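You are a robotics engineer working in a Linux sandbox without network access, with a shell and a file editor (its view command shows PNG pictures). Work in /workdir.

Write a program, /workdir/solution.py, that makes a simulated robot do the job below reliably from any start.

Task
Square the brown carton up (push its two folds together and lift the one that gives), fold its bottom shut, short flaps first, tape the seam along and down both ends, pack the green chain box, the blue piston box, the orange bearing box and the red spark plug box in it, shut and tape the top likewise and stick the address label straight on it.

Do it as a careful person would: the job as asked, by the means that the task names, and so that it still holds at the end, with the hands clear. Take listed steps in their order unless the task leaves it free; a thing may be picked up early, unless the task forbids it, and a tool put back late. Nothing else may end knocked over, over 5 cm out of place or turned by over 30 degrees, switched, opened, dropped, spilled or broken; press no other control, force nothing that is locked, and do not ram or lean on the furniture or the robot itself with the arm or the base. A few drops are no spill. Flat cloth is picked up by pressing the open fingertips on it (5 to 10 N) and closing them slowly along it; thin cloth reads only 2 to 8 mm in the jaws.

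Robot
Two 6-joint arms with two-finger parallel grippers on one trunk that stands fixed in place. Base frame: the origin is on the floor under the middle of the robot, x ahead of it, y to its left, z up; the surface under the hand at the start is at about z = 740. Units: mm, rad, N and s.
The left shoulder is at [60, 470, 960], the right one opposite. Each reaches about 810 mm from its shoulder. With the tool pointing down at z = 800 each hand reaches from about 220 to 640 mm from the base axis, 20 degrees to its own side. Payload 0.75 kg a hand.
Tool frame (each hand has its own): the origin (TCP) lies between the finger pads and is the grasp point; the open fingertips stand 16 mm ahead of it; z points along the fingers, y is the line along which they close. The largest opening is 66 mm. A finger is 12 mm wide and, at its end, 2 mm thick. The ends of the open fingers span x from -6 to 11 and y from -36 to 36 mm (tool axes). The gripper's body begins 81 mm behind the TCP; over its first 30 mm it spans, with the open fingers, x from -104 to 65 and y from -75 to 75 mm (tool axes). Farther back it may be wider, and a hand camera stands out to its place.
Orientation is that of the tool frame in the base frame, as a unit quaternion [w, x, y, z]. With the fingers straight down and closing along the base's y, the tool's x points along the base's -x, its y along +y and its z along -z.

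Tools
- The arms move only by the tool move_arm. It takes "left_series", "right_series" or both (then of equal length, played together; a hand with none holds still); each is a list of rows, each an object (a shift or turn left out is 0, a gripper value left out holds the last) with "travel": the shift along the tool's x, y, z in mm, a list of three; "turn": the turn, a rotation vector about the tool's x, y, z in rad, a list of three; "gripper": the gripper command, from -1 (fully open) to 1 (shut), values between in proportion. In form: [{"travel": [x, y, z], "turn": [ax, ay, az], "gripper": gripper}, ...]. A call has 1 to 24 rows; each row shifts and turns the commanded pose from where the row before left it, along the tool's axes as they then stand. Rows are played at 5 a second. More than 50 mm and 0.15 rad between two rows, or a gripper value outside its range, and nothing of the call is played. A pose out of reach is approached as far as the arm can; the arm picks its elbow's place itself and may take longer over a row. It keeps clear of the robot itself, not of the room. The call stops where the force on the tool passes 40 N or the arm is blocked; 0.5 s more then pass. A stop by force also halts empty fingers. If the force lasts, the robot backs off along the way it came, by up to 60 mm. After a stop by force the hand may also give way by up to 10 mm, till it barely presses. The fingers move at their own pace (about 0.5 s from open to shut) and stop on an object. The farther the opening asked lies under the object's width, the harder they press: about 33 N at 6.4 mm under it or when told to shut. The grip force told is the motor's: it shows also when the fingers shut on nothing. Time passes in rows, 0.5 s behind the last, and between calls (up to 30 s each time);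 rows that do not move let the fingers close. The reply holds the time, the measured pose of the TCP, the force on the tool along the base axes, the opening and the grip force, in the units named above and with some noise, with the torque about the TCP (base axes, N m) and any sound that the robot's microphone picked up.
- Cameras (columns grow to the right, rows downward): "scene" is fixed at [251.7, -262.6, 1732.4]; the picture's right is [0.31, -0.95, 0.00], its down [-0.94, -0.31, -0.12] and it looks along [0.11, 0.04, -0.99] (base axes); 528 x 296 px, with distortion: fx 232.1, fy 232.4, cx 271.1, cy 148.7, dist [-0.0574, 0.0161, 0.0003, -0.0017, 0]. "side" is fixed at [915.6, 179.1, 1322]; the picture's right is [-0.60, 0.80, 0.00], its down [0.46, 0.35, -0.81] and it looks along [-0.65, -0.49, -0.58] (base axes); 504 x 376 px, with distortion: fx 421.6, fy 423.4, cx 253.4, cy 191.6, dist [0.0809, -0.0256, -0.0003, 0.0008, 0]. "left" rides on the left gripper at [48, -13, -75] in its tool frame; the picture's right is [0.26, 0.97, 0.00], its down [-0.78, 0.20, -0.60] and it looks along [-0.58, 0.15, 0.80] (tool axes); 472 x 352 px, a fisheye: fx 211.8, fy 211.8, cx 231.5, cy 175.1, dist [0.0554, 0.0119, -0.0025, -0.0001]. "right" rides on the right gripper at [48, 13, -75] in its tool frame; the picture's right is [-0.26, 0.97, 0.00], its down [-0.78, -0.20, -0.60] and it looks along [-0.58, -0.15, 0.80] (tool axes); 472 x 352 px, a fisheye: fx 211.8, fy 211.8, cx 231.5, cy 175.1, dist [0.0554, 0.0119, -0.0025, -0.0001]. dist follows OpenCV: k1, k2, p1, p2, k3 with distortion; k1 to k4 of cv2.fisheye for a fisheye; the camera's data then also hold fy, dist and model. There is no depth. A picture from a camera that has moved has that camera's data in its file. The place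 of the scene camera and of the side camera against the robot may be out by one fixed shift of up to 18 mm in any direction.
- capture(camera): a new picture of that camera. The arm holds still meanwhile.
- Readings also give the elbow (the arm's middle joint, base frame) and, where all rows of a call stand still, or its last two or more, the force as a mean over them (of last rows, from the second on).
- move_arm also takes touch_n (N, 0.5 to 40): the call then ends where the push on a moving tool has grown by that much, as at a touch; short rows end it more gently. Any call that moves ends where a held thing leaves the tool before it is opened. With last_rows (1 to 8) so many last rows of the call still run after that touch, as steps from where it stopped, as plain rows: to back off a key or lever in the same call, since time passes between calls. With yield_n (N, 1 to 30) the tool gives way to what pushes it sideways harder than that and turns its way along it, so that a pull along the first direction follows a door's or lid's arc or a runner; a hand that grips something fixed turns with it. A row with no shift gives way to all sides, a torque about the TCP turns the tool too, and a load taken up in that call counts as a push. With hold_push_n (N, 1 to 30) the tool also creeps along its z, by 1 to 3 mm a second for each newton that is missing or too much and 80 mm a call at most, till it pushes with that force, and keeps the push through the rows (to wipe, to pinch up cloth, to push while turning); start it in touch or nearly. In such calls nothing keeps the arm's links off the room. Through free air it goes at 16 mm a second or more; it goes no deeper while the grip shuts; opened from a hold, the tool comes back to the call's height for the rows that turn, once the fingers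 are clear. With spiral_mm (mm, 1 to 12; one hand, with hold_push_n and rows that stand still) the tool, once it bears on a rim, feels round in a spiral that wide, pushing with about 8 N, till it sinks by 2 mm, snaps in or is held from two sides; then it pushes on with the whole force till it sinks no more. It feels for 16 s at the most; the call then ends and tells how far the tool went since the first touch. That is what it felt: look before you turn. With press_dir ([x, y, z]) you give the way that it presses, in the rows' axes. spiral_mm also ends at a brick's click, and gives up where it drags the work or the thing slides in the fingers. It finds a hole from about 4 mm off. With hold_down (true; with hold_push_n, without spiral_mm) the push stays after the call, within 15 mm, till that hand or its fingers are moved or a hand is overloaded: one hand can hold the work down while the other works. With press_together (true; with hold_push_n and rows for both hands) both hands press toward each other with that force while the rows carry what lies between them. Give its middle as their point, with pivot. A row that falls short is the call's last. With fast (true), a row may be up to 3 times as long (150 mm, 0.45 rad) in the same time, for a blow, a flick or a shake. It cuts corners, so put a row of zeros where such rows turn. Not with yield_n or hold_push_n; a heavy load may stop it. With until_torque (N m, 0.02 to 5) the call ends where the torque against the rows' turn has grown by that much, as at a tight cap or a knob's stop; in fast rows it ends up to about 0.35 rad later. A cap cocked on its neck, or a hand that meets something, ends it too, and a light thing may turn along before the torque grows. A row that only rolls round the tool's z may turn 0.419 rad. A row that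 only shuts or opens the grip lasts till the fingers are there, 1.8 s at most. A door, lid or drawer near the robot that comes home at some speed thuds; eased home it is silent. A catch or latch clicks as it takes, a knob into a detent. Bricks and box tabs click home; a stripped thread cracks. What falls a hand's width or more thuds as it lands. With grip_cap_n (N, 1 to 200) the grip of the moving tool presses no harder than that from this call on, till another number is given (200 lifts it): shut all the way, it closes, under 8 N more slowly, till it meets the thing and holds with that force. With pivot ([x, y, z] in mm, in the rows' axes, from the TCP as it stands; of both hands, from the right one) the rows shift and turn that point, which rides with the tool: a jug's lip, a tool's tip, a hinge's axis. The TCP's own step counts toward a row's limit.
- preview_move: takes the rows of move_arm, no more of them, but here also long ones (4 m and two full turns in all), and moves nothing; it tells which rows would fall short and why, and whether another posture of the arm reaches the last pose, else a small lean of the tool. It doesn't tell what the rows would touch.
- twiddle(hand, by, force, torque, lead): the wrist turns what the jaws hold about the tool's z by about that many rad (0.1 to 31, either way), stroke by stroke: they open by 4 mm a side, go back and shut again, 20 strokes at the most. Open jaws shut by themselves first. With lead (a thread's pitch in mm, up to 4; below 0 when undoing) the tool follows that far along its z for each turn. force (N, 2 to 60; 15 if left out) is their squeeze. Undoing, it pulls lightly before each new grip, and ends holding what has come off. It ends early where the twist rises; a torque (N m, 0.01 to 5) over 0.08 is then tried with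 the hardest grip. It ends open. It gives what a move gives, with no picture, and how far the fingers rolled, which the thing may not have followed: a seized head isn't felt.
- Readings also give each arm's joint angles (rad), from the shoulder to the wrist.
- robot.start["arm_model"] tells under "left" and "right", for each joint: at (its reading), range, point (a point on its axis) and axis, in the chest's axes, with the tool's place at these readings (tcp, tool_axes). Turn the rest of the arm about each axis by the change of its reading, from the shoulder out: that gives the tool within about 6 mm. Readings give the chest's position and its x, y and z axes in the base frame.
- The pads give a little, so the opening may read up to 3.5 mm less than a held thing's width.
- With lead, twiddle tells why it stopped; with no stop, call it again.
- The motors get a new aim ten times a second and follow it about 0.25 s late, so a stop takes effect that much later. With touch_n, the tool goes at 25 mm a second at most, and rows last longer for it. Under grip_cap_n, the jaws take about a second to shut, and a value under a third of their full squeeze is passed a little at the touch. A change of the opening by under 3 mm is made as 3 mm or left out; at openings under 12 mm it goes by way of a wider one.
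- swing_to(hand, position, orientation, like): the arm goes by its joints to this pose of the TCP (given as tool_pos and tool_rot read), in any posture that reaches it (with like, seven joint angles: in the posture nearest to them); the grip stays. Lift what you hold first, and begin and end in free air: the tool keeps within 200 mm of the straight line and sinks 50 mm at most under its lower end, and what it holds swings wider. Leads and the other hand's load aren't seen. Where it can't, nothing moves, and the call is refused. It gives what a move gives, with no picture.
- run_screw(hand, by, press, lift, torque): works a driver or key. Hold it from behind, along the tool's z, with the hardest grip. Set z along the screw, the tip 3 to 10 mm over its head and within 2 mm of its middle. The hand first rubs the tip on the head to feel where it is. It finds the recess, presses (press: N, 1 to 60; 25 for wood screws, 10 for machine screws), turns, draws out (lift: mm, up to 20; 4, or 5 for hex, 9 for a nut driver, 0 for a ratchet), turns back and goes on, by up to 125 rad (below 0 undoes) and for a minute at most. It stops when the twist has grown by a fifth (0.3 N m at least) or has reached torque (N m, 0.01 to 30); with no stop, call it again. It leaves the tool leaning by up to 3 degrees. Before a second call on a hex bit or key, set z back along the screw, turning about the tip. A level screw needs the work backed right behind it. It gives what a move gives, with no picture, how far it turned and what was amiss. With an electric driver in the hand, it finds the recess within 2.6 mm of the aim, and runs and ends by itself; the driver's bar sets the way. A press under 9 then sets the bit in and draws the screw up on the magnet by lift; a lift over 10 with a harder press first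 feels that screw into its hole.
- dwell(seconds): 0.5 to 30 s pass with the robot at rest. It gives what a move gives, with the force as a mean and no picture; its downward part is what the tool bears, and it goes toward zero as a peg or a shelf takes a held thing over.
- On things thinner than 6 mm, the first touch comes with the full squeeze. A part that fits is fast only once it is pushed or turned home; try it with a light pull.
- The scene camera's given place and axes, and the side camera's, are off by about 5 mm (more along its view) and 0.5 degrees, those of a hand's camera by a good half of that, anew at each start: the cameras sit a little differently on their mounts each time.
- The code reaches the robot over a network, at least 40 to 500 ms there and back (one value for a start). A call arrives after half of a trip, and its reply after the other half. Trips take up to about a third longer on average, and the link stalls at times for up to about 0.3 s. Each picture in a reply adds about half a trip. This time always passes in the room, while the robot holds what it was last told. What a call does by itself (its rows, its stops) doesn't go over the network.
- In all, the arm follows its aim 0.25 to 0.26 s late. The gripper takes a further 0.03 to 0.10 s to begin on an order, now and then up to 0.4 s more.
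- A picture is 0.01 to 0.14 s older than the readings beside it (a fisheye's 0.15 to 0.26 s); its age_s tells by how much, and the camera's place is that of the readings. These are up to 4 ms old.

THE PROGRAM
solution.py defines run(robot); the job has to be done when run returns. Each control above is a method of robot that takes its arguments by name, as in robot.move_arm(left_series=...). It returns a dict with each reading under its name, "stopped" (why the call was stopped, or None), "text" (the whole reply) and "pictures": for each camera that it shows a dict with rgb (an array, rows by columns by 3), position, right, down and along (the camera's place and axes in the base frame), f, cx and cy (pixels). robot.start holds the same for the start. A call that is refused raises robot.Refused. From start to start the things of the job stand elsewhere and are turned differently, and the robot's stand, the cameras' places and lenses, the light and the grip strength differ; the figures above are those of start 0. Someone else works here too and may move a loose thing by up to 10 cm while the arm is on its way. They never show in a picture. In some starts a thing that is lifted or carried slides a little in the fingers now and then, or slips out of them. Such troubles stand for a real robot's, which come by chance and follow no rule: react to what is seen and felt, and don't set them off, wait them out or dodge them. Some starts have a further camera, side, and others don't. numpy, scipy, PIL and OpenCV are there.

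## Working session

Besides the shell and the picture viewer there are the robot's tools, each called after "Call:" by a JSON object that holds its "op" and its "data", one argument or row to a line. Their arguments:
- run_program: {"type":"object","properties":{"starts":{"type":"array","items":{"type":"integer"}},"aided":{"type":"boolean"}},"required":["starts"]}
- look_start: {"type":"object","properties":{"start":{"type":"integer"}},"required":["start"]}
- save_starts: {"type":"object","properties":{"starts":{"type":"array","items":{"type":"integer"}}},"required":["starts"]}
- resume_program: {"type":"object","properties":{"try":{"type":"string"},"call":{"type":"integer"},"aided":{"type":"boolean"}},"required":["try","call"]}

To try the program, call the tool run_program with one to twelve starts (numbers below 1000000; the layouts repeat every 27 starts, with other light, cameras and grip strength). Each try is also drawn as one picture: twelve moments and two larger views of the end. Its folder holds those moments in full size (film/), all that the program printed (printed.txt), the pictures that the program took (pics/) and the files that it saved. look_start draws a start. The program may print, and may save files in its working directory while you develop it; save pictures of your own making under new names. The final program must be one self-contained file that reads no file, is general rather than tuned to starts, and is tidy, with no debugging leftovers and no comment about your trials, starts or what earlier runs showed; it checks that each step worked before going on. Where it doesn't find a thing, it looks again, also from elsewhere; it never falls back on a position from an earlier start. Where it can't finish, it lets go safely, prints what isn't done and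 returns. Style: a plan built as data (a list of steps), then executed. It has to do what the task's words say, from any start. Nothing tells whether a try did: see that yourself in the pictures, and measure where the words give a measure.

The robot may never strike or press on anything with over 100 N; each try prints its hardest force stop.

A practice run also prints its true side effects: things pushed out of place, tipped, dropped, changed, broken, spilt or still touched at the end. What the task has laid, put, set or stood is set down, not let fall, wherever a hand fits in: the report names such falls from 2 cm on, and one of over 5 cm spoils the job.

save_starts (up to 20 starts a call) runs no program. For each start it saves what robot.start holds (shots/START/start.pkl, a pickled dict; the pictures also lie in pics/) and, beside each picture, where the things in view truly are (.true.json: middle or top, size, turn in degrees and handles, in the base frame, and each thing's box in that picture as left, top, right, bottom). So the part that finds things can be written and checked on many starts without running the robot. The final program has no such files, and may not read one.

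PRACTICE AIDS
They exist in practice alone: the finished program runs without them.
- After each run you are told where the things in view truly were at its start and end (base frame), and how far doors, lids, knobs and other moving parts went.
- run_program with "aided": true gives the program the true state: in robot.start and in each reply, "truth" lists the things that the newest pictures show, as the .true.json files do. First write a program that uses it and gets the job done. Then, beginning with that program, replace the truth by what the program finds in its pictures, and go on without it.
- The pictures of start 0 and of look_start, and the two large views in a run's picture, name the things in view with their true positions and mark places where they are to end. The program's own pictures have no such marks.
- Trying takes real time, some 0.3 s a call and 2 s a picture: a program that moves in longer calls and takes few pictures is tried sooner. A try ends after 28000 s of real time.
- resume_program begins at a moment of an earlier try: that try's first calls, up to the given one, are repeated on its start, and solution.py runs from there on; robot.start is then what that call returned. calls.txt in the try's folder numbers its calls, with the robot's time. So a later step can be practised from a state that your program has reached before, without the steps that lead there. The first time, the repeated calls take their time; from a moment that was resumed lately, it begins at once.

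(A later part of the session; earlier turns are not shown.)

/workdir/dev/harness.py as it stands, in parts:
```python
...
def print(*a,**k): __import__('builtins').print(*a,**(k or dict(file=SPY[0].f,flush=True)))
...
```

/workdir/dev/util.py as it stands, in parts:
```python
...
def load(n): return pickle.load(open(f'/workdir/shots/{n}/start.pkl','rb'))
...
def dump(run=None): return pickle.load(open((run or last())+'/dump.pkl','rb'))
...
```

```bash
cd /workdir; for s in 94 83 84 87 90 97; do echo "--- $s"; awk '/== fold the (top|bottom) short/{p=1} /== fold the (top|bottom) long/{p=0} p' runs/076_start$s/log.txt | grep -E "p\[.*\] .*p\[|T#|locate" | cut -c1-190; done
```

```text
--- 94
#111 229s L [ 353 -104  932] e[-3 -2  2] p[ 1  0 -4] w31.9 f24 R [ 427 -134  927] e[ 5 -6  0] p[-1  0 -4] w32.3 f7
#114 240s L [326 -76 868] e[13 -2  6] p[-7  5 -2] w0.0 f9 R [ 463 -153  867] e[-3  4  5] p[ 7 -5 -2] w0.0 f22
   locate [ 389. -116.] y147 shear 88 flaps [-42  83 -36  90] k0.257 1.3s err [ 1. -0.] -0.6 sh1 fl[0 0 1 4]
   T#119 pic37 BB:-43 BW:92 FB:-37 FT:0 LB:83 LT:0 LW:87 RB:86 RW:87 | carton [347, -175, 861] y-32.0 t90 | inside [385, -114, 906] y-32.0 tNone
#344 703s L [358 -88 859] e[-2  2 -3] p[ 1  0 -4] w31.9 f19 R [ 422 -136  860] e[ 5 -4  1] p[-1  0 -4] w31.9 f7
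#347 714s L [325 -67 796] e[11  0  2] p[-8  4 -2] w0.0 f9 R [ 460 -148  800] e[-5  7  5] p[ 8 -4 -2] w0.0 f18
   locate [ 390. -105.] y151 shear 92 flaps [-40  84 -36  89] k0.237 2.0s err [ 2. -1.] -0.1 sh-1 fl[0 1 2 1]
   T#352 pic96 BT:-40 BW:92 FB:90 FT:-38 LT:87 LW:87 RB:89 RT:83 RW:87 | carton [356, -168, 792] y151.0 t90 | inside [391, -106, 748] y151.0 tNone
--- 83
#114 260s L [ 353 -103  929] e[-1 -1 -1] p[ 1 -1 -4] w31.9 f23 R [ 426 -132  928] e[ 5 -5  1] p[-1  1 -4] w32.2 f9
#117 271s L [324 -74 863] e[10 -4  1] p[-7  5 -2] w0.0 f33 R [ 460 -154  865] e[-4  3  3] p[ 7 -5 -2] w0.0 f21
   locate [ 388. -113.] y144 shear 88 flaps [-39  83 -36  89] k0.252 1.3s err [-2. -2.] -0.7 sh1 fl[ 1 -1  0  3]
   T#122 pic40 BB:-40 BW:92 FB:-36 FT:0 LB:83 LT:-1 LW:87 RB:86 RW:87 | carton [346, -168, 861] y-35.0 t90 | inside [388, -109, 906] y-35.0 tNone
#360 793s L [361 -94 861] e[ 3  0 -1] p[ 1  0 -4] w31.9 f19 R [ 421 -137  860] e[ 4 -6  1] p[-1  0 -4] w32.2 f8
#363 805s L [323 -72 798] e[ 9 -4  4] p[-7  4 -2] w0.0 f17 R [ 458 -157  798] e[-6 -1  4] p[ 7 -4 -2] w0.0 f26
   locate [ 390. -110.] y149 shear 90 flaps [-38  78 -36  89] k0.246 2.1s err [-3. -2.] -0.2 sh-1 fl[ 0 -4  0  2]
   T#368 pic100 BT:-37 BW:91 FB:90 FT:-36 LT:86 LW:88 RB:89 RT:82 RW:88 | carton [357, -170, 792] y149.0 t90 | inside [394, -108, 748] y149.0 tNone
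--- 84
#108 272s L [ 360 -104  933] e[ 0 -2  3] p[ 1  0 -4] w31.6 f17 R [ 432 -135  929] e[ 8 -4  2] p[-1  0 -4] w32.1 f9
#111 284s L [325 -76 866] e[ 8 -3  3] p[-7  5 -2] w0.0 f7 R [ 466 -153  868] e[-3  6  6] p[ 7 -5 -2] w0.0 f19
   locate [ 393. -113.] y147 shear 88 flaps [-36  80 -38  89] k0.253 1.3s err [ 2. -0.] -0.8 sh1 fl[ 0 -4  0  1]
   T#116 pic38 BB:-36 BW:92 FB:-38 FT:0 LB:83 LT:-1 LW:87 RB:88 RW:87 | carton [350, -172, 861] y-32.0 t90 | inside [388, -111, 906] y-32.0 tNone
#409 981s L [367 -88 865] e[1 1 2] p[ 1  0 -4] w31.6 f16 R [ 435 -137  859] e[13 -5  0] p[-1  0 -4] w32.2 f8
#412 993s L [332 -67 800] e[10 -3  5] p[-8  4 -2] w0.0 f9 R [ 468 -152  797] e[-1  5  3] p[ 8 -4 -2] w0.0 f26
   locate [ 399. -107.] y149 shear 92 flaps [-38  78 -38  92] k0.254 1.8s err [ 2. -0.] -0.4 sh-0 fl[ 0 -6  0  3]
   T#417 pic117 BB:90 BT:-38 BW:91 FB:90 FT:-37 LT:89 LW:88 RB:89 RT:84 RW:88 | carton [361, -170, 792] y149.0 t90
--- 87
#133 300s L [ 354 -106  931] e[-2 -2  1] p[ 1  0 -4] w31.3 f18 R [ 426 -132  928] e[4 0 1] p[-1  0 -4] w31.5 f7
#136 312s L [325 -77 865] e[10 -3  3] p[-7  5 -2] w0.0 f15 R [ 464 -159  867] e[-1  3  4] p[ 7 -5 -2] w0.0 f21
   locate [ 387. -116.] y146 shear 88 flaps [-40  82 -35  90] k0.249 1.4s err [-6.  2.] 0.2 sh1 fl[ 2 -2  2  3]
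   T#141 pic43 BB:-41 BW:92 FB:-36 FT:0 LB:83 LT:-1 LW:87 RB:87 RW:87 | carton [350, -176, 861] y-34.0 t90 | inside [390, -116, 906] y-34.0 tNone
#366 831s L [366 -91 865] e[ 4 -1  3] p[ 1  0 -4] w31.5 f16 R [ 429 -128  861] e[7 0 2] p[-1  0 -4] w32.1 f8
#369 843s L [328 -69 799] e[10 -4  5] p[-7  4 -2] w0.0 f5 R [ 469 -150  799] e[1 3 5] p[ 7 -4 -2] w0.0 f28
   locate [ 396. -105.] y149 shear 90 flaps [-35  80 -36  90] k0.233 1.7s err [-5.  2.] 0.0 sh-0 fl[ 1 -2  0  3]
   T#374 pic101 BT:-36 BW:90 FB:90 FT:-36 LT:87 LW:89 RB:89 RT:82 RW:89 | carton [365, -169, 792] y149.0 t90 | inside [402, -108, 748] y149.0 tNone
--- 90
#116 245s L [354 -99 932] e[ 2 -2  1] p[ 1  0 -4] w31.7 f16 R [ 417 -129  930] e[ 2 -2  3] p[-1  0 -4] w31.7 f8
#119 256s L [320 -73 871] e[10 -5  9] p[-7  5 -2] w0.0 f13 R [ 457 -153  867] e[-2  3  4] p[ 7 -5 -2] w0.0 f20
   locate [ 391. -113.] y147 shear 88 flaps [-32  84 -38  90] k0.212 1.3s err [11. -1.] -0.7 sh1 fl[4 2 0 4]
   T#124 pic40 BB:-36 BW:92 FB:-37 FT:0 LB:82 LT:-1 LW:87 RB:86 RW:87 | carton [338, -171, 861] y-32.0 t90 | inside [376, -110, 906] y-32.0 tNone
#360 730s L [368 -94 864] e[6 0 2] p[ 1  0 -4] w31.7 f16 R [ 429 -134  859] e[ 8 -4  0] p[-1  0 -4] w32.2 f7
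#363 742s L [327 -73 798] e[11 -4  4] p[-8  4 -2] w0.0 f8 R [ 465 -150  797] e[-2  4  3] p[ 8 -4 -2] w0.0 f24
   locate [ 396. -110.] y150 shear 92 flaps [-34  86 -36  92] k0.223 2.0s err [11. -2.] -1.0 sh1 fl[3 3 0 5]
   T#368 pic100 BT:-36 BW:90 FB:90 FT:-37 LT:87 LW:89 RB:89 RT:82 RW:89 | carton [351, -172, 792] y151.0 t90 | inside [386, -109, 748] y151.0 tNone
--- 97
#119 292s L [ 359 -104  931] e[-1 -1  1] p[ 1  0 -4] w31.7 f15 R [ 432 -130  928] e[ 6 -1  1] p[-1  0 -4] w31.7 f8
#122 304s L [326 -77 868] e[ 8 -4  6] p[-7  5 -2] w0.0 f10 R [ 468 -151  868] e[-3  6  5] p[ 7 -5 -2] w0.0 f21
   locate [ 395. -114.] y148 shear 88 flaps [-38  83 -36  90] k0.270 1.3s err [ 4. -0.] 0.1 sh1 fl[ 1 -1  0  3]
   T#127 pic38 BB:-38 BW:92 FB:-36 FT:0 LB:83 LT:-1 LW:87 RB:87 RW:87 | carton [349, -173, 861] y-32.0 t90 | inside [387, -112, 906] y-32.0 tNone
#398 898s L [357 -95 860] e[-4 -4 -2] p[ 1  0 -4] w32.0 f17 R [ 426 -129  862] e[ 5 -2  3] p[-1  0 -4] w32.3 f8
#401 910s L [325 -70 799] e[ 7 -5  5] p[-8  4 -2] w0.0 f8 R [ 464 -147  800] e[-4  5  6] p[ 8 -4 -2] w0.0 f28
   locate [ 392. -105.] y149 shear 92 flaps [-36  84 -36  90] k0.267 1.8s err [ 3. -1.] -0.4 sh0 fl[0 1 0 3]
   T#406 pic109 BB:90 BT:-36 BW:91 FB:90 FT:-36 LT:87 LW:88 RB:89 RT:83 RW:88 | carton [353, -167, 792] y149.0 t90
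```

```bash
cd /workdir; cat dev/src/6_room.py; cat dev/src/5_carton.py | sed -n 1,75p
```

```text
# ---------------------------------------------------------------- getting about in the room

STAND = solid(pose(), (-400, -700, 0), (170, 700, 835))
FIXTURES = [solid(pose(), (-100, -900, 0), (1100, 900, TABLE)), STAND]
REACH = norm(UPPER_ARM) + FOREARM


def overlook(x, y, z, toward, tilt):
    """A tool pose whose camera looks in a level direction, the fingers tilted that way from the vertical."""
    return pose((x, y, z), axes(leaning(heading(toward), -tilt), x=-heading(toward)))


def back(T, distance):
    return shift(T, -distance * T[:3, 2])


def ease(arm, way, solids, opening=None, load=None):
    """The least room that an arm has to spare along a way, in mm. The fingers may touch things."""
    least, last = 99.0, None
    for aim in as_aims(way):
        q = arm.solve(aim.pose)
        if q is None or (last is not None and np.abs(q - last).max() > 1.7):
            return -99.0
        reserve = REACH - norm(back(aim.pose, HAND)[:3, 3] - arm.shoulder)
        strain = np.abs(arm.yielding(q, 0, aim.push)[2, 0]) if aim.push.any() else 0
        balls = arm.balls(q, opening, load)
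        room = min(gaps(balls[TIPS:], solids).min(), gaps(balls, [STAND]).min() - 10)
        least, last = min(least, reserve, 150 * arm.slack(q), room, 1000 * (0.145 - strain)), q
        if least < -20:
            break
    return least


def best(options, rate, enough=12, what="move"):
    """The first option that is rated high enough, else the best one, if that will do at all."""
    rated = []
    for option in options:
        rated.append((rate(option), option))
        if rated[-1][0] >= enough:
            return option
    rating, option = max(rated, key=lambda pair: pair[0], default=(-99, None))
    if rating < 0:
        raise Trouble("there is no room or reach to " + what)
    return option


def spaced(arm, corners):
    """Joint angles along a chain of straight legs, one for each row, slowing down at the end."""
    path = corners[:1]
    for a, b in zip(corners, corners[1:]):
        far, turn = apart(arm.forward(a), arm.forward(b))
        rows = int(max(np.abs(b - a).max() / 0.13, far / 38, turn / 0.125)) + 1
        path += [a + (b - a) * k for k in np.arange(1, rows + 1) / rows]
    return path[:-1] + [path[-2] + (path[-1] - path[-2]) * k for k in (0.6, 0.9, 1)]


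def routes(arm, q, solids):
    """Ways to the joint angles q that keep off the solids, with the arm's balls along them; short ones first."""
    def detours(start):
        T = arm.forward(start)
        home = unit((arm.shoulder - T[:3, 3]) * [1, 1, 0])
        offsets = [rise * Z + out * home for rise, out in ((60, 0), (130, 30), (165, 0), (60, 120), (220, 110))]
        vias = [arm.solve(shift(T, offset)) for offset in [*offsets, -60 * T[:3, 2]]]
        vias += [start - [0, lift, -lift / 2, 0, 0, 0] for lift in (0.3, 0.55)]
        return [[]] + [[via] for via in vias if via is not None and arm.slack(via) > 0 and np.abs(via - start).max() < 1.5]

    def length(corners):
        return sum(np.abs(b - a) @ [3, 3, 2, 1, 1, 0.5] + 0.2 for a, b in zip(corners, corners[1:]))

    rest = arm.solve(overlook(330, -330 * arm.side, 1090, 0, 0))
    plans = [[arm.aim, *out, *middle, *into, q]
             for out, middle, into in product(detours(arm.aim), ([], [rest]), detours(q))]
    room, tight = np.minimum(gaps(arm.balls(arm.aim), solids), gaps(arm.balls(q), solids)), []
    for corners in sorted(plans, key=length):
        path = spaced(arm, corners)
        balls = np.array([arm.balls(step) for step in path])
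        least = gaps(balls, solids).min(0)
        if (least >= np.minimum(room, 28) - 3).all():
            yield path, balls
        elif (least >= np.minimum(room, 8) - 8).all():
            tight.append((max((np.minimum(room, 14) - least).max(), 5), path, balls))
    yield from (way[1:] for way in sorted(tight, key=lambda way: way[0]))


def timed(found, waits):
    """The arms' routes brought to one length, each after its wait."""
    length = max(waits[arm] + len(path) for arm, (path, _) in found.items())
    rows = {arm: (np.arange(length) - waits[arm]).clip(0, len(path) - 1) for arm, (path, _) in found.items()}
    return {arm: ([path[i] for i in rows[arm]], balls[rows[arm]]) for arm, (path, balls) in found.items()}


def passage(rig, goals, solids):
    """Paths for the arms to their goals that keep off the solids and off each other; None if there are none."""
    ends = [[arm.balls(q) for q in (arm.aim, goals.get(arm, arm.aim))] for arm in rig.arms]
    margin = min(clearance(ends[0][0], ends[1][0]), max(clearance(ends[0][1], ends[1][1]), 8), 28) - 3
    makers = [routes(arm, goals[arm], solids) if arm in goals else iter([([arm.aim], arm.balls(arm.aim)[None])])
              for arm in rig.arms]
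    known, tried = [[], []], set()
    for count in (1, 2, 5, 14):
        for found, maker in zip(known, makers):
            found += islice(maker, count - len(found))
        for i, j in sorted(set(product(*(range(len(found)) for found in known))) - tried, key=sum):
            tried.add((i, j))
            found = {rig.left: known[0][i], rig.right: known[1][j]}
            for first in [None, *(rig.arms if len(goals) > 1 else ())]:
                waits = {arm: len(found[first][0]) if first and arm is not first else 0 for arm in rig.arms}
                both = timed(found, waits)
                if all(clearance(a, b) >= margin for a, b in zip(both[rig.left][1], both[rig.right][1])):
                    return {arm: [(q, NONE) for q in both[arm][0][1:]] for arm in goals}
    return None


def viewpoints(arm, point, distance, toward=None):
    """Tool poses from which the hand's camera sees a point well, the handiest first."""
    home = bearing(arm.shoulder - point) if toward is None else toward
    options = []
    for tilt, swing, roll in product((15, 28, 40, 52), (0, -35, 35), range(0, 360, 45)):
        R = axes(leaning(heading(home + swing), tilt), x=heading(home + roll))
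        T = pose(point - R @ [-20, 0, distance], R)
        q = arm.solve(T)
        if q is not None:
            options.append((abs(tilt - 28) / 10 + abs(swing) / 35 + np.abs(q - arm.aim)[3:].sum(), T))
    return [T for _, T in sorted(options, key=lambda option: option[0])]


SURVEY = [((380, 300, 1000, 0, -20), (380, -420, 1010, 0, -20)),
          ((400, 130, 980, 50, -15), (420, -300, 980, -60, -15)),
          ((320, 20, 980, -55, 0), (330, -450, 960, 20, 15)),
          ((300, 150, 990, -20, -15), (300, -230, 990, 20, -15)),
          ((350, 330, 970, -70, 10), (320, -60, 970, 55, 0)),
          ((460, 200, 990, -130, -5), (460, -220, 990, 130, -5))]


class Bench:
    """The robot, and what it knows of the things on the table."""

    def __init__(self, robot):
        self.rig = Rig(robot)
        self.left, self.right = self.arms = self.rig.arms
        self.move, self.slide, self.grip = self.rig.move, self.rig.slide, self.rig.grip
        self.gun, self.label, self.flat, self.leaflet = tape_gun(), address_label(), flat_carton(), poster()
        self.boxes = {name: small_box(name, *size) for name, size in BOXES.items()}
        self.loose = [self.gun, self.label, self.flat, *self.boxes.values()]
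        self.carton = self.edge = self.spots = self.station = self.gun_place = None
        self.coming = None  # the carton as the present step is to leave it
        self.held = {}
        self.retry = 0  # how often the present step has failed before

    def things(self, *but):
        """The solids of the things that lie on the table."""
        things = [t for t in (*self.loose, self.leaflet) if t.pose is not None and t not in (*but, *self.held.values())]
        return [part for thing in things for part in thing.solids()]

    def solids(self, *but):
        carton = self.carton.solids() if self.carton and self.carton not in but else []
        return FIXTURES + self.things(*but) + carton

    def travel(self, poses, opening=None):
        """Brings the tools to these poses through free air."""
        goals = {arm: arm.solve(as_aims(T)[0].pose) for arm, T in poses.items()}
        if any(q is None for q in goals.values()):
            raise Trouble("a pose is out of reach")
        grips = {arm: opening for arm in poses if opening is not None and arm not in self.held}
        for arm in grips:
            arm.opening = opening
        for arm, other in (self.arms, self.arms[::-1]):
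            if other not in goals and other not in self.busy and clearance(
                    arm.balls(goals[arm]), other.balls(other.aim)) < 60:
                goals[other] = other.solve(self.resting(other))
        paths = passage(self.rig, goals, self.solids())
        if paths is None:
            raise Trouble("there is no free way for the arm")
        self.rig.play(paths, grips)
        for arm in paths:
            if arm.lost:
                arm.regain()
            elif not arm.load.weight:
                arm.learn()

    @property
    def busy(self):
        """The arms that hold something, or press on something."""
        return [arm for arm in self.arms if arm in self.held or arm.push.any()]

    def resting(self, arm):
        return overlook(320, -330 * arm.side, 1040, 0, 0)

    def rest(self, *arms):
        self.travel({arm: self.resting(arm) for arm in arms}, OPEN)

    def observe(self, point, arms, distance=170, toward=None):
        """Pictures of a point, one from each of these hands."""
        poses, solids = {}, self.solids()
        for arm in arms:
            other = self.rig.other(arm)
            busy = other in poses or other in self.busy
            beside = other.balls(other.solve(poses[other]) if other in poses else other.aim)

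            def rate(T):
                room = min(ease(arm, T, solids, OPEN), gaps(arm.balls(arm.solve(T), OPEN), solids).min() - 15)
                return min(room, clearance(arm.balls(arm.solve(T), OPEN), beside) - 25) if busy else room
            options = (T for far in (0, 70, 150) for T in viewpoints(arm, point, distance + far, toward))
            poses[arm] = best(options, rate, what="look")
        self.travel(poses, OPEN)
        return [self.rig.look(arm) for arm in arms]

    def sweep(self, rise=0):
        """Pictures of the whole table."""
        views = []
        for pair in SURVEY:
            self.travel({arm: shift(overlook(*entry), rise * Z) for arm, entry in zip(self.arms, pair)}, OPEN)
            views += [self.rig.look(arm) for arm in self.arms]
        return views

    def taken(self, thing):
        """The solids of the other things, where this one cannot be."""
        return self.solids(thing, self.flat)[len(FIXTURES):]

    def search(self, thing):
        """Finds a thing that is not where it was: from two sides near there, then all over the table."""
        arm = min(self.arms, key=lambda a: norm(a.shoulder - thing.place))
        home = bearing(arm.shoulder - thing.place)
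        views = [view for turn in (-50, 50) for view in self.observe(thing.place, [arm], 230, home + turn)]
        if not thing.find(views, 170, self.taken(thing)):
            if not thing.find(self.sweep(40), taken=self.taken(thing)):
                raise Trouble("the %s is not to be seen" % thing.name)

    def confirm(self, thing, views):
        """Finds a thing and the boxes round it anew in fresh pictures; tells whether they lie where they did."""
        places = {t: t.place for t in self.loose if t not in self.held.values() and (
            t is thing or t.name in self.boxes and norm(t.place - thing.place) < 150)}
        for box in places:
            if box is not thing:
                box.find(views, 70, self.taken(box))
        if not thing.find(views, 15, self.taken(thing)):
            self.search(thing)
            return False
        return all(norm(t.place - place) < 12 for t, place in places.items())

    def locate(self, *guesses):
        """Looks at the carton, and fits its place and shape to the pictures. The first guess is the likeliest."""
        self.carton = guesses[0]
        for distance in (205, 280, 205):
            middle = np.mean([hinge[:3, 3] for hinge in self.carton.hinges()], 0)
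            views = self.observe(middle + 12 * Z, self.arms[::-1], distance)
            placing = self.carton.pose @ inverse(guesses[0].pose)
            fit = likeliest(views, [replace(guess, pose=placing @ guess.pose) for guess in guesses])
            if fit.clarity > CLEAR:
                near, self.carton = apart(fit.carton.pose, self.carton.pose)[0] < 45, fit.carton
                if near:
                    return views
        raise Trouble("the carton is not to be seen as it should be")

    def check_carton(self, arm):
        """Glances at the carton from where the hand is, and looks for it anew if it is not in its place."""
        fit = settled([self.rig.look(arm)], self.carton)
        print('   glance %.3f'%fit.clarity,apart(fit.carton.pose,self.carton.pose))
        if fit.clarity < CLEAR * 0.7:
            self.locate(self.carton)


# ---------------------------------------------------------------- the carton

LONG, SHORT, WALL, FLAP = 203.0, 144.0, 101.0, 70.0
ON_FLAPS, ON_BOTTOM = 168.0, 100.0  # height of the upper hinges while it stands on its top flaps, or upright


@dataclass(frozen=True, eq=False)
class Carton:
    """The opened carton. Its frame lies under its middle, x along the long walls; flap angles count inward."""
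    pose: np.ndarray
    shear: float = 90.0
    rim: float = ON_FLAPS
    flaps: tuple = (0, 0, 0, 0)

    def hinges(self):
        """The frames of the upper hinges of the -y, +x, +y and -x walls, each with y pointing inward."""
        across = heading(self.shear) * SHORT / 2
        walls = [(-across, 0, 4), (X * LONG / 2, self.shear, 0),
                 (across, 180, 4), (-X * LONG / 2, 180 + self.shear, 0)]
        return [self.pose @ pose(middle + (self.rim + rise) * Z, rz(turn)) for middle, turn, rise in walls]

    def solids(self):
        """Each wall, followed by its upper flap."""
        parts = []
        for hinge, half, angle in zip(self.hinges(), [LONG / 2, SHORT / 2] * 2, self.flaps):
            parts += [solid(hinge, (-half, -1.5, -self.rim), (half, 1.5, 0)),
                      solid(hinge @ pose(R=rx(-angle)), (3 - half, -1.5, 0), (half - 3, 1.5, FLAP))]
        return parts

    def lines(self, step):
        """The edges that show: neither a crease that is not bent, nor what the shut long flaps cover."""
        points, directions = edges(self.solids(), step)
        x, y, z = apply(inverse(self.pose), points).T
        keep = (min(self.long) < 80) | (np.abs(x) > 95) | (np.abs(y) > 70) | (z > self.rim + 2)
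        for hinge, angle in zip(self.hinges(), self.flaps):
            keep &= (abs(angle) > 15) | (norm(apply(inverse(hinge), points)[:, 1:]) > 1)
        return points[keep], directions[keep]

    def point(self, x, y, z):
        """A point given in the carton's axes, its height counted from the rim."""
        return apply(self.pose, (x, y, self.rim + z))

    @property
    def along(self):
        return self.pose[:3, 0]

    @property
    def across(self):
        return self.pose[:3, 1]

    @property
    def stands(self):
        return self.pose[2, 2] > 0.5

    @property
    def long(self):
        return self.flaps[0::2]

    @property
    def short(self):
        return self.flaps[1::2]

    def facing(self, along):
        """The same carton, its frame turned so that x points roughly this way."""
        if self.along @ along > 0:
            return self
        return replace(self, pose=self.pose @ pose(R=rz(180)), flaps=self.flaps[2:] + self.flaps[:2])

    def folded(self, long=None, short=None):
        """The carton with a pair of its flaps at another angle."""
        return replace(self, flaps=tuple(old if new is None else new for old, new in zip(self.flaps, [long, short] * 2)))


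def on_table(x, y, turn):
    return pose((x, y, TABLE), rz(turn))
```

```bash
cd /workdir; cat dev/off.py; cat dev/util.py | head -40; cat > /tmp/j.py <<'E'
import sys; sys.path.insert(0,'/workdir/dev')
from util import *
import numpy as np, pickle
np.set_printoptions(suppress=True,linewidth=200,precision=1)
for s,ns in ((94,(114,347)),(83,(117,363)),(84,(111,412)),(97,(122,401))):
    d=pickle.load(open('/workdir/runs/076_start%d/dump.pkl'%s,'rb'))
    for name,order,reading,sense,push,aim,n in d['rec']:
        if n in ns: print(s,n,name[0],'aim',np.degrees(aim),'miss mrad',1000*(reading-aim),'order-aim',1000*(order-aim),'sense',sense)
E
dev/py /tmp/j.py
```

```text
"""offline helpers: rebuild views from a dump"""
import glob,sys,time,util
exec(''.join(open(f).read() for f in sorted(glob.glob('/workdir/dev/src/*.py'))))
np.set_printoptions(suppress=True,precision=1,linewidth=200)
def replay(run,sel=None):
    d=util.dump(run); A={h:Arm(h,d['start']) for h in ('left','right')}; V=[]; tr=util.truth(int(run.split('start')[1])%27)
    for p in d['pics']:
        if p['cam'] in A and (sel is None or len(V)<sel):
            tr.update(p['truth'])
            for h in A: A[h].reading=p['q'][h]
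            V.append(View(p['pic'],A[p['cam']],A['left' if p['cam']=='right' else 'right']))
            V[-1].rgb=p['pic']['rgb']
    return list(A.values()),V,tr
def composite(V,z,step=1.5,x=(150,850),y=(-700,450)):
    g=level_grid(x,y,z,step); S=0;W=1e-6
    for v in V:
        px=v.project(g); w=v.shows(px)*(300/norm(g-v.pose[:3,3]))**6; S=S+sample(v.rgb.astype(np.float32),px)*w[...,None]; W=W+w
    return (S/W[...,None]).astype(np.uint8)[::-1,::-1].copy()
import re
def bench_of(run,step=None):
    """Bench as it was at the end (or after a step) of a run, and its views"""
    import pickle
    H=open('/workdir/dev/harness.py').read(); exec(H[H.index('def _enc'):H.index('def key_of')],globals())
    run=run if run.startswith('/') else '/workdir/runs/'+run
    d=util.dump(run)
    class R: start=d['start']; Refused=Exception
    b=Bench(R); st=d['state']
    if step: st=[s for s in pickle.load(open(run+'/snaps.pkl','rb'))['snaps'] if step in s['done']][0]['state']
    restore(b,st); b.d=d
    def view(n):
        p=[p for p in d['pics'] if p['n']==n][0]; keep=[(a.reading,a.opening) for a in b.arms]
        for a in b.arms: a.reading=p['q'][a.name]; a.opening=p['w'][a.name]
        a=getattr(b,p['cam']); v=View(p['pic'],a,b.rig.other(a)); v.rgb=p['pic']['rgb']; v.truth=p['truth']
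        for a,k in zip(b.arms,keep): a.reading,a.opening=k
        return v
    b.view=view
    return b
def draw(v,solids,col=(0,255,0),img=None,lines=None):
    img=v.rgb.copy() if img is None else img
    P=(lines or edges(solids,4))[0]; P=P[~hidden(P,v.eye,solids)]
    for x,y in v.project(P):
        if 0<=x<img.shape[1] and 0<=y<img.shape[0]: img[int(y+.5)%img.shape[0],int(x+.5)%img.shape[1]]=col
    return img
import pickle, json, numpy as np, cv2
from PIL import Image
def load(n): return pickle.load(open(f'/workdir/shots/{n}/start.pkl','rb'))
def truth(n):
    import glob
    d={}
    for f in glob.glob(f'/workdir/shots/{n}/pics/*.true.json'):
        for t in json.load(open(f))['things']: d.setdefault(t['name'],t)
    return d
def save(name,img,s=1):
    if s!=1: img=cv2.resize(img,None,fx=s,fy=s,interpolation=cv2.INTER_CUBIC)
    Image.fromarray(img).save('/workdir/v/'+name+'.png')
def grid(imgs,cols):
    h=max(i.shape[0] for i in imgs); w=max(i.shape[1] for i in imgs)
    rows=(len(imgs)+cols-1)//cols
    G=np.zeros((rows*h,cols*w,3),np.uint8)
    for k,i in enumerate(imgs):
        G[k//cols*h:k//cols*h+i.shape[0],k%cols*w:k%cols*w+i.shape[1]]=i
    return G
import glob,sys
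def last(): return sorted(glob.glob('/workdir/runs/*'))[-1]
def dump(run=None): return pickle.load(open((run or last())+'/dump.pkl','rb'))
def show(name='a',cols=3,s=1,sel=None,run=None,cam=None,crop=None,flip=False):
    P=dump(run)['pics']; idx=[i for i in (range(len(P)) if sel is None else sel) if cam is None or P[i]['cam'] in cam]
    ims=[]
    for i in idx:
        im=P[i]['pic']['rgb'].copy()
        if flip and P[i]['cam'] in ('left','right'): im=im[::-1,::-1].copy()
        if crop: im=im[crop[1]:crop[3],crop[0]:crop[2]].copy()
        if s!=1: im=cv2.resize(im,None,fx=s,fy=s,interpolation=cv2.INTER_CUBIC if s>1 else cv2.INTER_AREA)
        cv2.putText(im,'%d %s'%(i,P[i]['name']),(3,14),0,0.5,(255,255,0),1); ims.append(im)
    save(name,grid(ims,cols))
94 114 l aim [  65.8   56.9   33.1   -2.4   86.3 -149.7] miss mrad [-10.9  12.2 -41.9 -19.4  -1.8  -5.7] order-aim [31.6  9.3 11.8 13.3  8.2 -2.7] sense [-1.  1.  1.  1.  1. -1.]
94 114 r aim [38.6 36.7 70.6 -2.6 72.6 70.7] miss mrad [10.3 -6.3 -5.5 -0.4 11.3  9.4] order-aim [-58.8   7.3  -9.6 -22.1  -4.3  -3.7] sense [-1.  1. -1. -1. -1. -1.]
94 347 l aim [  65.6   57.9   44.2   -3.    74.5 -142.1] miss mrad [ -9.6   5.3 -15.1 -19.8  -8.    2.8] order-aim [38.  12.1 13.9 15.5  7.8 -3.2] sense [-0.8  1.   1.   1.   1.  -1. ]
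94 347 r aim [38.9 42.2 74.5 -2.6 63.2 63.9] miss mrad [16.1 -9.9 -1.6  2.6  7.  10.1] order-aim [-55.6   3.  -10.2 -19.5  -4.8  -2.9] sense [-1.  1. -1. -1. -1. -1.]
83 117 l aim [  65.7   55.3   36.1   -3.5   84.4 -150.4] miss mrad [ -6.   25.5 -51.7 -20.3   4.   -6.5] order-aim [28.9  6.2 11.3 12.5  8.5 -2.9] sense [-0.8  1.   1.   1.   1.  -1. ]
83 117 r aim [37.7 35.8 71.6  0.8 71.1 74. ] miss mrad [ 2.8 -8.3  3.9 19.1  3.9  3.4] order-aim [-58.8   6.6  -7.9 -21.8  -3.6  -3.1] sense [-1.  1. -1. -1. -1. -1.]
83 363 l aim [  65.8   58.1   43.7   -4.1   74.3 -143. ] miss mrad [ -5.7  14.1 -39.7 -16.7   4.6   3.2] order-aim [35.8  7.6 12.1 14.4  7.9 -2.8] sense [-0.8  1.   1.   1.   1.  -1. ]
83 363 r aim [37.8 41.3 75.4  0.8 61.7 67.3] miss mrad [ -0.4 -16.1  16.3  17.1   9.3  -4.2] order-aim [-56.6   5.9  -8.9 -19.8  -4.4  -2.9] sense [-1.  1. -1. -1. -1. -1.]
84 111 l aim [  65.8   57.2   31.6   -2.9   87.4 -146. ] miss mrad [ -3.6  15.  -38.5 -19.6  -0.2  -4.2] order-aim [32.5  6.1  9.6 12.6  7.8 -1.9] sense [-1.  1.  1.  1.  1. -1.]
84 111 r aim [35.7 35.9 71.5  4.2 72.8 69.2] miss mrad [  8.7  -6.  -11.3   8.4  12.    6.6] order-aim [-57.9   7.2  -7.5 -21.4  -4.   -2.9] sense [-1.  1. -1. -1. -1. -1.]
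84 412 l aim [  65.2   57.9   43.5   -3.3   75.1 -140.7] miss mrad [ -4.3  -2.8  -9.6 -28.7 -18.6   3. ] order-aim [36.8 10.5 12.3 14.   7.5 -2.2] sense [-0.8  1.   1.   1.   1.  -1. ]
84 412 r aim [35.9 41.7 74.8  4.2 63.7 64.1] miss mrad [  7.6   3.3 -18.1   3.4  16.5   5. ] order-aim [-55.9  -1.9 -10.6 -19.5  -4.5  -2.5] sense [-1.  1. -1. -1. -1. -1.]
97 122 l aim [  66.1   57.6   31.4   -4.3   87.8 -150.1] miss mrad [ -5.6  16.5 -49.7 -12.3   6.7  -4.6] order-aim [31.5  5.8 10.1 12.9  8.1 -2.4] sense [-1.  1.  1.  1.  1. -1.]
97 122 r aim [37.3 37.  69.4  0.2 74.2 71.7] miss mrad [  9.6  -4.6 -10.3   7.9   9.3   9.1] order-aim [-58.7   5.6  -9.2 -21.8  -4.1  -3.3] sense [-1.  1. -1. -1. -1. -1.]
97 401 l aim [  65.9   57.2   45.1   -4.7   74.6 -145. ] miss mrad [ -5.5   5.9 -26.6  -6.7  -7.9  -0.9] order-aim [35.1  8.1 12.8 14.6  8.1 -3.2] sense [-0.8  1.   1.   1.   1.  -1. ]
97 401 r aim [38.  42.6 73.   0.2 65.  67.7] miss mrad [ 7.4 -8.  -7.4 14.9 15.9  1.2] order-aim [-56.8   4.9  -8.3 -19.6  -4.3  -2.6] sense [-1.  1. -1. -1. -1. -1.]
```

```bash
cd /workdir; cat dev/src/4_things.py | sed -n 1,141p; awk '/== pack the orange/{p=1} /== pack the blue/{p=0} p' runs/076_start82/log.txt | cut -c1-200
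```

```text
# ---------------------------------------------------------------- the things on the table

ANYWHERE = (190, 700), (-660, 380)


@dataclass(eq=False)
class Thing:
    """A rigid thing. Its frame lies on what it stands on; parts are pairs of opposite corners."""
    name: str
    parts: list
    zones: list
    height: float
    turns: np.ndarray
    least: float
    edged: str = None
    haunt: tuple = ANYWHERE
    period: int = 0
    pose: np.ndarray = None
    grasp: np.ndarray = None  # the pose, in its frame, of the tool that holds it

    def solids(self, T=None):
        return [solid(self.pose if T is None else T, *part) for part in self.parts]

    def lines(self, T):
        return edges(self.solids(T)[:1], 4)

    def find(self, views, reach=None, taken=()):
        """Looks for the thing, within reach of its last place if that is given; tells whether the views show it."""
        area = [(c - reach, c + reach) for c in self.place[:2]] if reach else self.haunt
        score, T = spot(views, self.zones, self.height, *area, self.turns, taken=taken)
        self.score=score
        if score < self.least:
            return False
        if self.edged:
            guesses = [T, self.pose] if reach else [T]
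            outlines = [Outline(views, self.edged, self.lines(G), self.solids(G) + list(taken)) for G in guesses]
            fits = [outline.fit(outline.peaks(10, 8)) for outline in outlines]
            T = max([(contrast, placing @ G) for (placing, contrast), G in zip(fits, guesses)], key=lambda f: f[0])[1]
        if reach and self.period:
            T = T @ pose(R=rz(self.period * round((self.turn - bearing(T[:3, 0])) / self.period)))
        self.pose = T
        return True

    @property
    def place(self):
        return self.pose[:3, 3]

    @property
    def turn(self):
        return bearing(self.pose[:3, 0])


def rim(kind, weight, x, y, gap, width):
    """Four zones round a rectangle with half sizes x and y."""
    near, far = np.array([x, y]) + gap, np.array([x, y]) + gap + width
    return [(kind, weight / 4, (near[0], far[0]), (-y, y)), (kind, weight / 4, (-far[0], -near[0]), (-y, y)),
            (kind, weight / 4, (-x, x), (near[1], far[1])), (kind, weight / 4, (-x, x), (-far[1], -near[1]))]


def small_box(name, length, width, height):
    x, y, colour = length / 2, width / 2, name.split()[0]
    zones = [(colour, 1.5, (-x, x), (-y, y)), ("foreign", 1, (-x, x), (-y, y)), ("grey", -1, (-x, x), (-y, y)),
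             *rim(colour, -2, x, y, 6, 12), *rim("foreign", -1, x, y, 1, 10)]
    period = 90 if length == width else 180
    return Thing(name, [((-x, -y, 0), (x, y, height))], zones, height, np.arange(0, period, 6), 0.6, "foreign",
                 ((190, 700), (-300, 400)), period)


class Gun(Thing):
    """The tape gun on its side: x runs from the handle to the roller."""

    def lines(self, T):
        angles = np.arange(0, 360, 8)
        hub = apply(T, [(35.3, 8.5, 58) + 32 * heading(a) for a in angles])
        points, directions = edges(self.solids(T)[:1], 4)
        return np.vstack([points, hub]), np.vstack([directions, [heading(a + 90) @ T[:3, :3].T for a in angles]])


def tape_gun():
    parts = [((-153, -28, 14), (-34, -8, 44)), ((-14, -41, 0), (85, 58, 58)), ((85, -62, 2), (153, -15, 56))]
    zones = [("red", 1, (-150, -38), (-28, -8)), ("red", -0.5, (-150, -45), (-48, -36)),
             ("red", -0.5, (-150, -45), (0, 12)), ("red", 1, (10, 60), (-16, 33)),
             ("orange", 0.3, (72, 88), (-12, 28)), ("orange", 0.3, (15, 55), (46, 60))]
    return Gun("tape gun", parts, zones, 52, np.arange(-60, 61, 4), 0.9, "red")


def address_label():
    """The label on its feeder: x runs from the overhanging end to the far end."""
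    parts = [((-57, -38, 74.9), (57, 38, 75.1)), ((-33, -60, 0), (85, 60, 74))]
    zones = [("white", 1, (-57, 57), (-38, 38)), ("white", -0.5, (-80, -60), (-38, 38)),
             ("grey", 0.35, (-28, 80), (42, 58)), ("grey", 0.35, (-28, 80), (-58, -42)),
             ("grey", 0.3, (61, 82), (-40, 40))]
    return Thing("address label", parts, zones, 75, np.arange(-60, 61, 4), 0.9, "white")


def stuck_label(height):
    zones = [("white", 1, (-57, 57), (-38, 38)), *rim("white", -1, 57, 38, 2, 10)]
    return Thing("stuck label", [], zones, height, np.arange(0, 180, 2), 0.4)


def flat_carton():
    """x runs from the fold that stays down to the one that gives; the bottom flaps are on the -y side."""
    zones = [("ink", 0.5, (37, 43), (52, 118)), ("ink", 0.5, (37, 43), (-118, -52)),
             ("ink", 0.15, (-95, 235), (47, 53)), ("ink", 0.15, (-95, 235), (-53, -47)),
             ("ink", 1, (62, 218), (-18, 0)), ("ink", -1, (-90, 28), (-40, 40)),
             ("ink", -0.5, (52, 230), (60, 112)), ("ink", -0.5, (52, 230), (-112, -60)),
             ("foreign", -0.5, (-95, 235), (-115, 115))]
    parts = [((-100, -120, 0), (240, 120, 11))]
    return Thing("flat carton", parts, zones, 11, np.arange(-180, 180, 3), 0.25, "shade")


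class Poster(Thing):
    """The leaflet that leans back behind the work place; its frame is at its foot."""

    def solids(self, T=None):
        return [solid(self.pose @ pose(R=ry(18)), (0, -212, 0), (100, 212, 290))]


def poster():
    zones = [("white", 1, (0, 25), (-205, 205)), ("white", -1, (-25, 0), (-205, 205)),
             ("white", -0.3, (0, 20), (220, 260)), ("white", -0.3, (0, 20), (-260, -220))]
    return Poster("leaflet", [], zones, 4, np.arange(-24, 25, 3), 0.25, haunt=((520, 800), (-350, 100)))


def table_edge(views):
    grid = level_grid((150, 460), (-560, 240), TABLE, 3)
    foreign = np.median(from_above(views, ["foreign"], grid)["foreign"], 1)
    return grid[np.argmax(np.cumsum(foreign - 0.5)), 0, 0]


def table_spots(views, edge):
    """Places where a box may be put down, if nothing of the job lies there; trays stand to the left."""
    grid = level_grid((max(edge + 40, 230), 620), (-340, 360), TABLE, 5)
    foreign = cv2.blur(from_above(views, ["foreign"], grid)["foreign"], (23, 23))
    return grid[::4, ::4][((grid[..., 1] < 190) | (foreign < 0.12))[::4, ::4]]


BOXES = {"green chain box": (90, 50, 22), "blue piston box": (54, 54, 42),
         "orange bearing box": (46, 46, 20), "red spark plug box": (85, 24, 24)}


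== pack the orange bearing box (21 min)
#234 550s R [518 -59 847] e[ 1 -5  1] w65.5 f16
   find orange bearing box True 1.15 [540. -12.] 61 err [-3.  12.5] -0.2
#236 552s R [533 -29 790] e[ 1 -2  0] w65.5 f21
#237 554s R [541 -14 746] e[ 1 -2 -1] w65.5 f23
#238 556s R [541 -14 747] e[ 1 -1  0] w45.4 f20
#239 558s R [534 -19 791] e[ -3  -2 -15] w45.4 f22
#240 562s L [ 318  332 1023] e[-2  2 -1] w65.5 f10 R [411 -43 786] e[ 1 -3 -6] w45.4 f18
#241 564s R [411 -43 747] e[ 1 -3  0] w45.4 f9
#242 566s R [412 -41 747] e[ 2 -1  0] w65.9 f4
#243 567s R [389 -35 804] e[ 1 -2 -8] w65.9 f5
#244 572s R [416 -31 851] e[1 0 1] w65.9 f19
   find orange bearing box True 1.27 [412. -43.] -18 err [-4.   9.8] 0.7
#246 574s R [417 -32 792] e[ 1 -1  2] w65.9 f4
#247 576s R [416 -34 746] e[ 0 -3  1] w65.9 f9
#248 577s R [417 -33 745] e[ 1 -2  0] w45.4 f14
#249 579s R [416 -34 798] e[ 0 -3 -7] w45.4 f7
#250 581s R [412 -41 905] e[0 0 0] w0.0 f2 stopped in row 4 (right hand): the held thing left the tool; the commanded pose is now the measured one
!! TROUBLE Trouble('a move ended early (stopped in row 4 (right hand): the held thing left the tool; the commanded pose is now the measured one)') ['pack:bench.travel({arm: setting()[0]})', 'travel:se
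   T#251 pic71 BB:90 BT:-38 BW:91 LT:-1 LW:88 RB:89 RT:0 RW:88 | carton [318, -330, 792] y149.0 t90 | inside [355, -268, 748] y149.0 tNone | orange [432, -38, 763] y-25.0 t90
Could not pack the orange bearing box: a move ended early (stopped in row 4 (right hand): the held thing left the tool; the commanded pose is now the measured one).
#253 583s R [413 -39 905] e[1 1 1] w30.0 f10
#254 584s L [ 315  334 1021] e[-2  1 -1] w65.5 f10 R [414 -38 908] e[1 1 3] w30.0 f3
#255 585s L [ 315  334 1020] e[-2  1 -2] w65.5 f10 R [415 -37 908] e[2 2 3] w50.0 f1
#256 587s L [ 314  336 1108] e[-3  3 -4] w65.5 f10
#257 589s R [413 -37 999] e[0 2 3] w50.0 f21
#258 593s L [ 318  333 1022] e[-2  3 -2] w65.5 f4 R [ 321 -330 1024] e[1 0 0] w65.9 f9
#259 597s L [ 295 -141  991] e[3 3 0] w65.5 f17 R [ 272 -322 1013] e[ 2 -2  2] w65.9 f6
   locate [ 356. -259.] y150 shear 92 flaps [-40  -2 -38   0] k0.243 1.0s err [2. 9.] 0.7 sh1 fl[-1 -2 -1  1]
== pack the orange bearing box (23 min)
#262 600s R [ 283 -311  967] e[1 0 0] w65.9 f5
   inside orange bearing box 9
#264 605s L [ 318  330 1022] e[-2  1 -2] w65.5 f10 R [411 -41 854] e[-1  0  4] w65.9 f17
   find orange bearing box False 0.52  
#266 608s R [308 -74 928] e[ 1  0 -1] w65.9 f12
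#268 613s R [ 405 -156  932] e[ 0 -1  3] w65.9 f4
   find orange bearing box True 1.16 [432. -18.] -25 err [ 0.3 20.2] 0.1
#270 619s R [ 405  -29 1008] e[0 2 6] w65.9 f19
#271 621s R [422 -10 853] e[1 2 3] w65.9 f23
   find orange bearing box True 0.77 [432. -18.] -22 err [-0.2 19.7] 2.5
#273 624s R [421 -13 794] e[1 0 4] w65.9 f11
#274 625s R [422 -11 748] e[3 2 3] w65.9 f4
#275 627s R [422 -11 746] e[3 2 1] w19.3 f7
#276 629s R [419 -14 798] e[-1 -1 -7] w19.3 f6
#277 635s R [ 360 -196  940] e[1 2 0] w19.1 f11
#278 637s R [ 332 -242  932] e[2 1 1] w19.1 f11
   glance 0.145 (np.float64(2.55094122929462), np.float64(0.020943951023910033))
#280 639s R [ 331 -243  931] e[2 1 0] w19.1 f10
#281 643s R [ 334 -239  762] e[4 4 5] w19.1 f7
#282 644s R [ 334 -239  761] e[4 4 4] w30.2 f7
#283 647s R [ 331 -242  917] e[2 1 0] w30.2 f5
   inside orange bearing box 288
   T#285 pic82 BB:90 BT:-38 BW:91 FT:-37 LT:-1 LW:88 RB:89 RT:0 RW:88 | carton [319, -329, 792] y149.0 t90 | inside [356, -267, 748] y149.0 tNone | orange [322, -240, 770] y148.0 t90
   -> resume at 286
```

```bash
cd /workdir; awk '/== square the/{p=1} /== spread the bottom/{p=0} p' runs/076_start81/log.txt | cut -c1-220; grep -n "" runs/076_start81/calls.txt | sed -n 74,84p | cut -c1-250
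```

```text
== square the carton up (8 min)
#68 188s L [380 -27 771] e[ 2  3 -8] w66.1 f17 R [ 497 -379  779] e[1 3 1] w66.1 f12
#69 190s L [380 -26 746] e[3 5 7] p[ 0  0 -4] w66.1 f31 R [ 497 -381  743] e[2 1 4] p[ 0  0 -4] w65.2 f16
#70 192s L [387 -36 747] e[6 5 2] w66.1 f14 R [ 492 -369  744] e[ 1  2 -3] w66.1 f13
#71 193s L [386 -38 746] e[5 4 2] w66.1 f15 R [ 492 -369  746] e[ 1  2 -3] w66.1 f12
#72 195s L [385 -38 745] e[4 3 1] p[  6 -18  -2] w65.8 f23 R [ 492 -367  746] e[ 0  4 -2] p[-6 18  0] w66.1 f18
#73 200s L [385 -39 746] e[4 3 1] p[  4 -11  -2] w65.8 f10 R [ 484 -338  829] e[3 2 3] p[-4 11  0] w66.1 f14
#74 204s L [388 -39 751] e[7 3 5] p[ 2 -5 -1] w66.1 f4 R [ 447 -230  884] e[0 9 7] p[-2  5  0] w65.8 f5
#75 207s L [388 -39 751] e[6 3 5] w66.1 f2 R [ 476 -324  876] e[1 0 1] w66.1 f11
#76 208s L [374  -5 806] e[ 6 -1  1] w66.1 f13 R [ 485 -352  921] e[-1  1 -4] w66.1 f6
#77 212s L [357 -98 949] e[ 6 -8  5] w66.1 f8 R [ 330 -280  968] e[1 1 2] w66.1 f8
   locate [ 549. -152.] y-71 shear 43 flaps [0 0 0 0] k0.167 1.7s err [-1.  0.] -0.2 sh4 fl[0 0 0 0]
   T#80 pic24 BB:0 BT:0 BW:140 FB:0 LB:0 LT:0 LW:39 RB:0 RW:39 | carton [418, -139, 742] y-71.0 t0 | inside [376, -154, 813] y-71.0 tNone
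   -> resume at 81
== stand it on its top flaps (10 min)
#82 222s L [ 326  317 1046] e[  6 -13  22] w66.1 f9 R [ 346 -280  891] e[3 0 1] w66.1 f4
#83 223s L [ 326  317 1046] e[  6 -13  22] w66.1 f9 R [ 346 -280  891] e[3 0 1] w66.1 f4
#84 227s R [ 410 -256  896] e[ 0  2 -1] w66.1 f7
#85 229s R [ 414 -258  900] e[3 0 3] w6.1 f2
#86 231s R [ 433 -250  986] e[ 0  0 -3] w2.3 f8
#87 234s R [ 426 -256  968] e[2 0 7] w2.3 f14
#88 236s R [ 434 -255  967] e[10  0 25] w2.3 f28
#89 237s R [ 424 -256  968] e[1 0 5] w2.3 f12
#90 239s R [ 424 -256  969] e[ 0 -1  6] w40.3 f12
#91 240s R [ 422 -256 1030] e[-1  0 -4] w40.3 f6
#92 244s L [ 310 -102 1059] e[  5 -15   0] w66.1 f16 R [ 307 -276 1084] e[-1  0  1] w66.1 f9
   locate [ 373. -206.] y-91 shear 46 flaps [ 2 -2 -2 -3] k0.214 0.9s err [0. 2.] 0.0 sh1 fl[ 1  0 -2 -3]
   T#95 pic27 BB:1 BW:135 FB:0 FT:1 LB:0 LT:-1 LW:44 RB:-1 RW:44 | carton [323, -156, 861] y-91.0 t90 | inside [395, -156, 906] y-91.0 tNone
   -> resume at 96
== bend it past square (11 min)
#97 253s L [ 327 -119 1009] e[  4 -12  -1] w44.1 f7 R [ 416 -301 1012] e[-2  0 -2] w44.1 f10
#98 254s L [ 327 -119 1009] e[  4 -12  -1] w44.1 f6 R [ 422 -303 1010] e[-1  1  0] w44.1 f10
#99 256s L [ 328 -121  960] e[  4 -14   9] w43.8 f17 R [ 427 -300  963] e[ 4  4 12] w43.8 f14
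#100 258s L [ 327 -119  953] e[  3 -12   3] w2.3 f8 R [ 426 -302  956] e[3 3 5] w2.3 f10
#101 264s L [ 321 -119 1000] e[ -2 -12   0] w2.6 f6 R [419 -99 997] e[ 24 -21  -4] w3.2 f17
#102 268s L [ 329 -117  954] e[  5 -10   3] w2.3 f17 R [ 471 -208  956] e[ 5 -3  5] w2.3 f8
#103 270s L [ 329 -116  948] e[ 6 -9 -2] w30.4 f5 R [ 471 -207  956] e[ 5 -2  5] w30.4 f3
#104 272s L [ 330 -117 1005] e[ 7 -9  0] w30.4 f21 R [ 467 -208  999] e[ 2 -3 -6] w30.4 f5
#105 275s L [ 336  -80 1066] e[  9 -16  -8] w66.1 f20 R [ 316 -202 1088] e[0 1 0] w66.1 f9
   locate [ 403. -157.] y-91 shear 88 flaps [ 0 -3 -2 -2] k0.183 1.0s err [-1.  1.] -1.3 sh1 fl[ 0 -2 -3 -1]
   T#108 pic30 BB:1 BW:93 FB:0 FT:0 LB:-1 LT:-1 LW:86 RB:-1 RW:86 | carton [332, -153, 861] y-90.0 t90 | inside [404, -153, 906] y-90.0 tNone
   -> resume at 109
== set the carton at the work place to shut its bottom (12 min)
#110 282s L [ 326  316 1045] e[  6 -15  21] w40.0 f9 R [ 332 -152 1005] e[ 0  0 -2] w40.0 f11
#111 284s R [ 332 -150  948] e[1 1 1] w40.0 f5
#112 285s R [ 331 -151  946] e[-1  1 -1] w2.3 f5
#113 289s R [ 347 -170  948] e[0 1 1] w2.3 f3
#114 291s R [ 347 -170  947] e[0 1 0] w30.4 f3
#115 292s R [ 346 -171 1007] e[ 0  0 -5] w30.4 f5
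#116 296s L [ 327  -45 1088] e[  4 -16   5] w66.1 f21 R [ 311 -162 1089] e[0 1 0] w66.1 f10
   locate [ 389. -116.] y149 shear 84 flaps [-2 -2  0 -4] k0.165 1.1s err [-1. -1.] -0.9 sh1 fl[-3 -1  0 -3]
   T#119 pic33 BB:1 BW:96 FB:0 FT:0 LB:-1 LT:-1 LW:83 RB:-1 RW:83 | carton [347, -173, 861] y-30.0 t90 | inside [383, -111, 906] y-30.0 tNone
   -> resume at 120
74:74 203.7 s move_arm
75:75 206.8 s move_arm
76:76 208.5 s move_arm
77:77 212.5 s move_arm
78:78 212.8 s capture
79:79 213.2 s capture
80:80 215.3 s capture
81:81 216.7 s dwell
82:82 222.3 s move_arm
83:83 223.3 s move_arm
84:84 227.0 s move_arm
```

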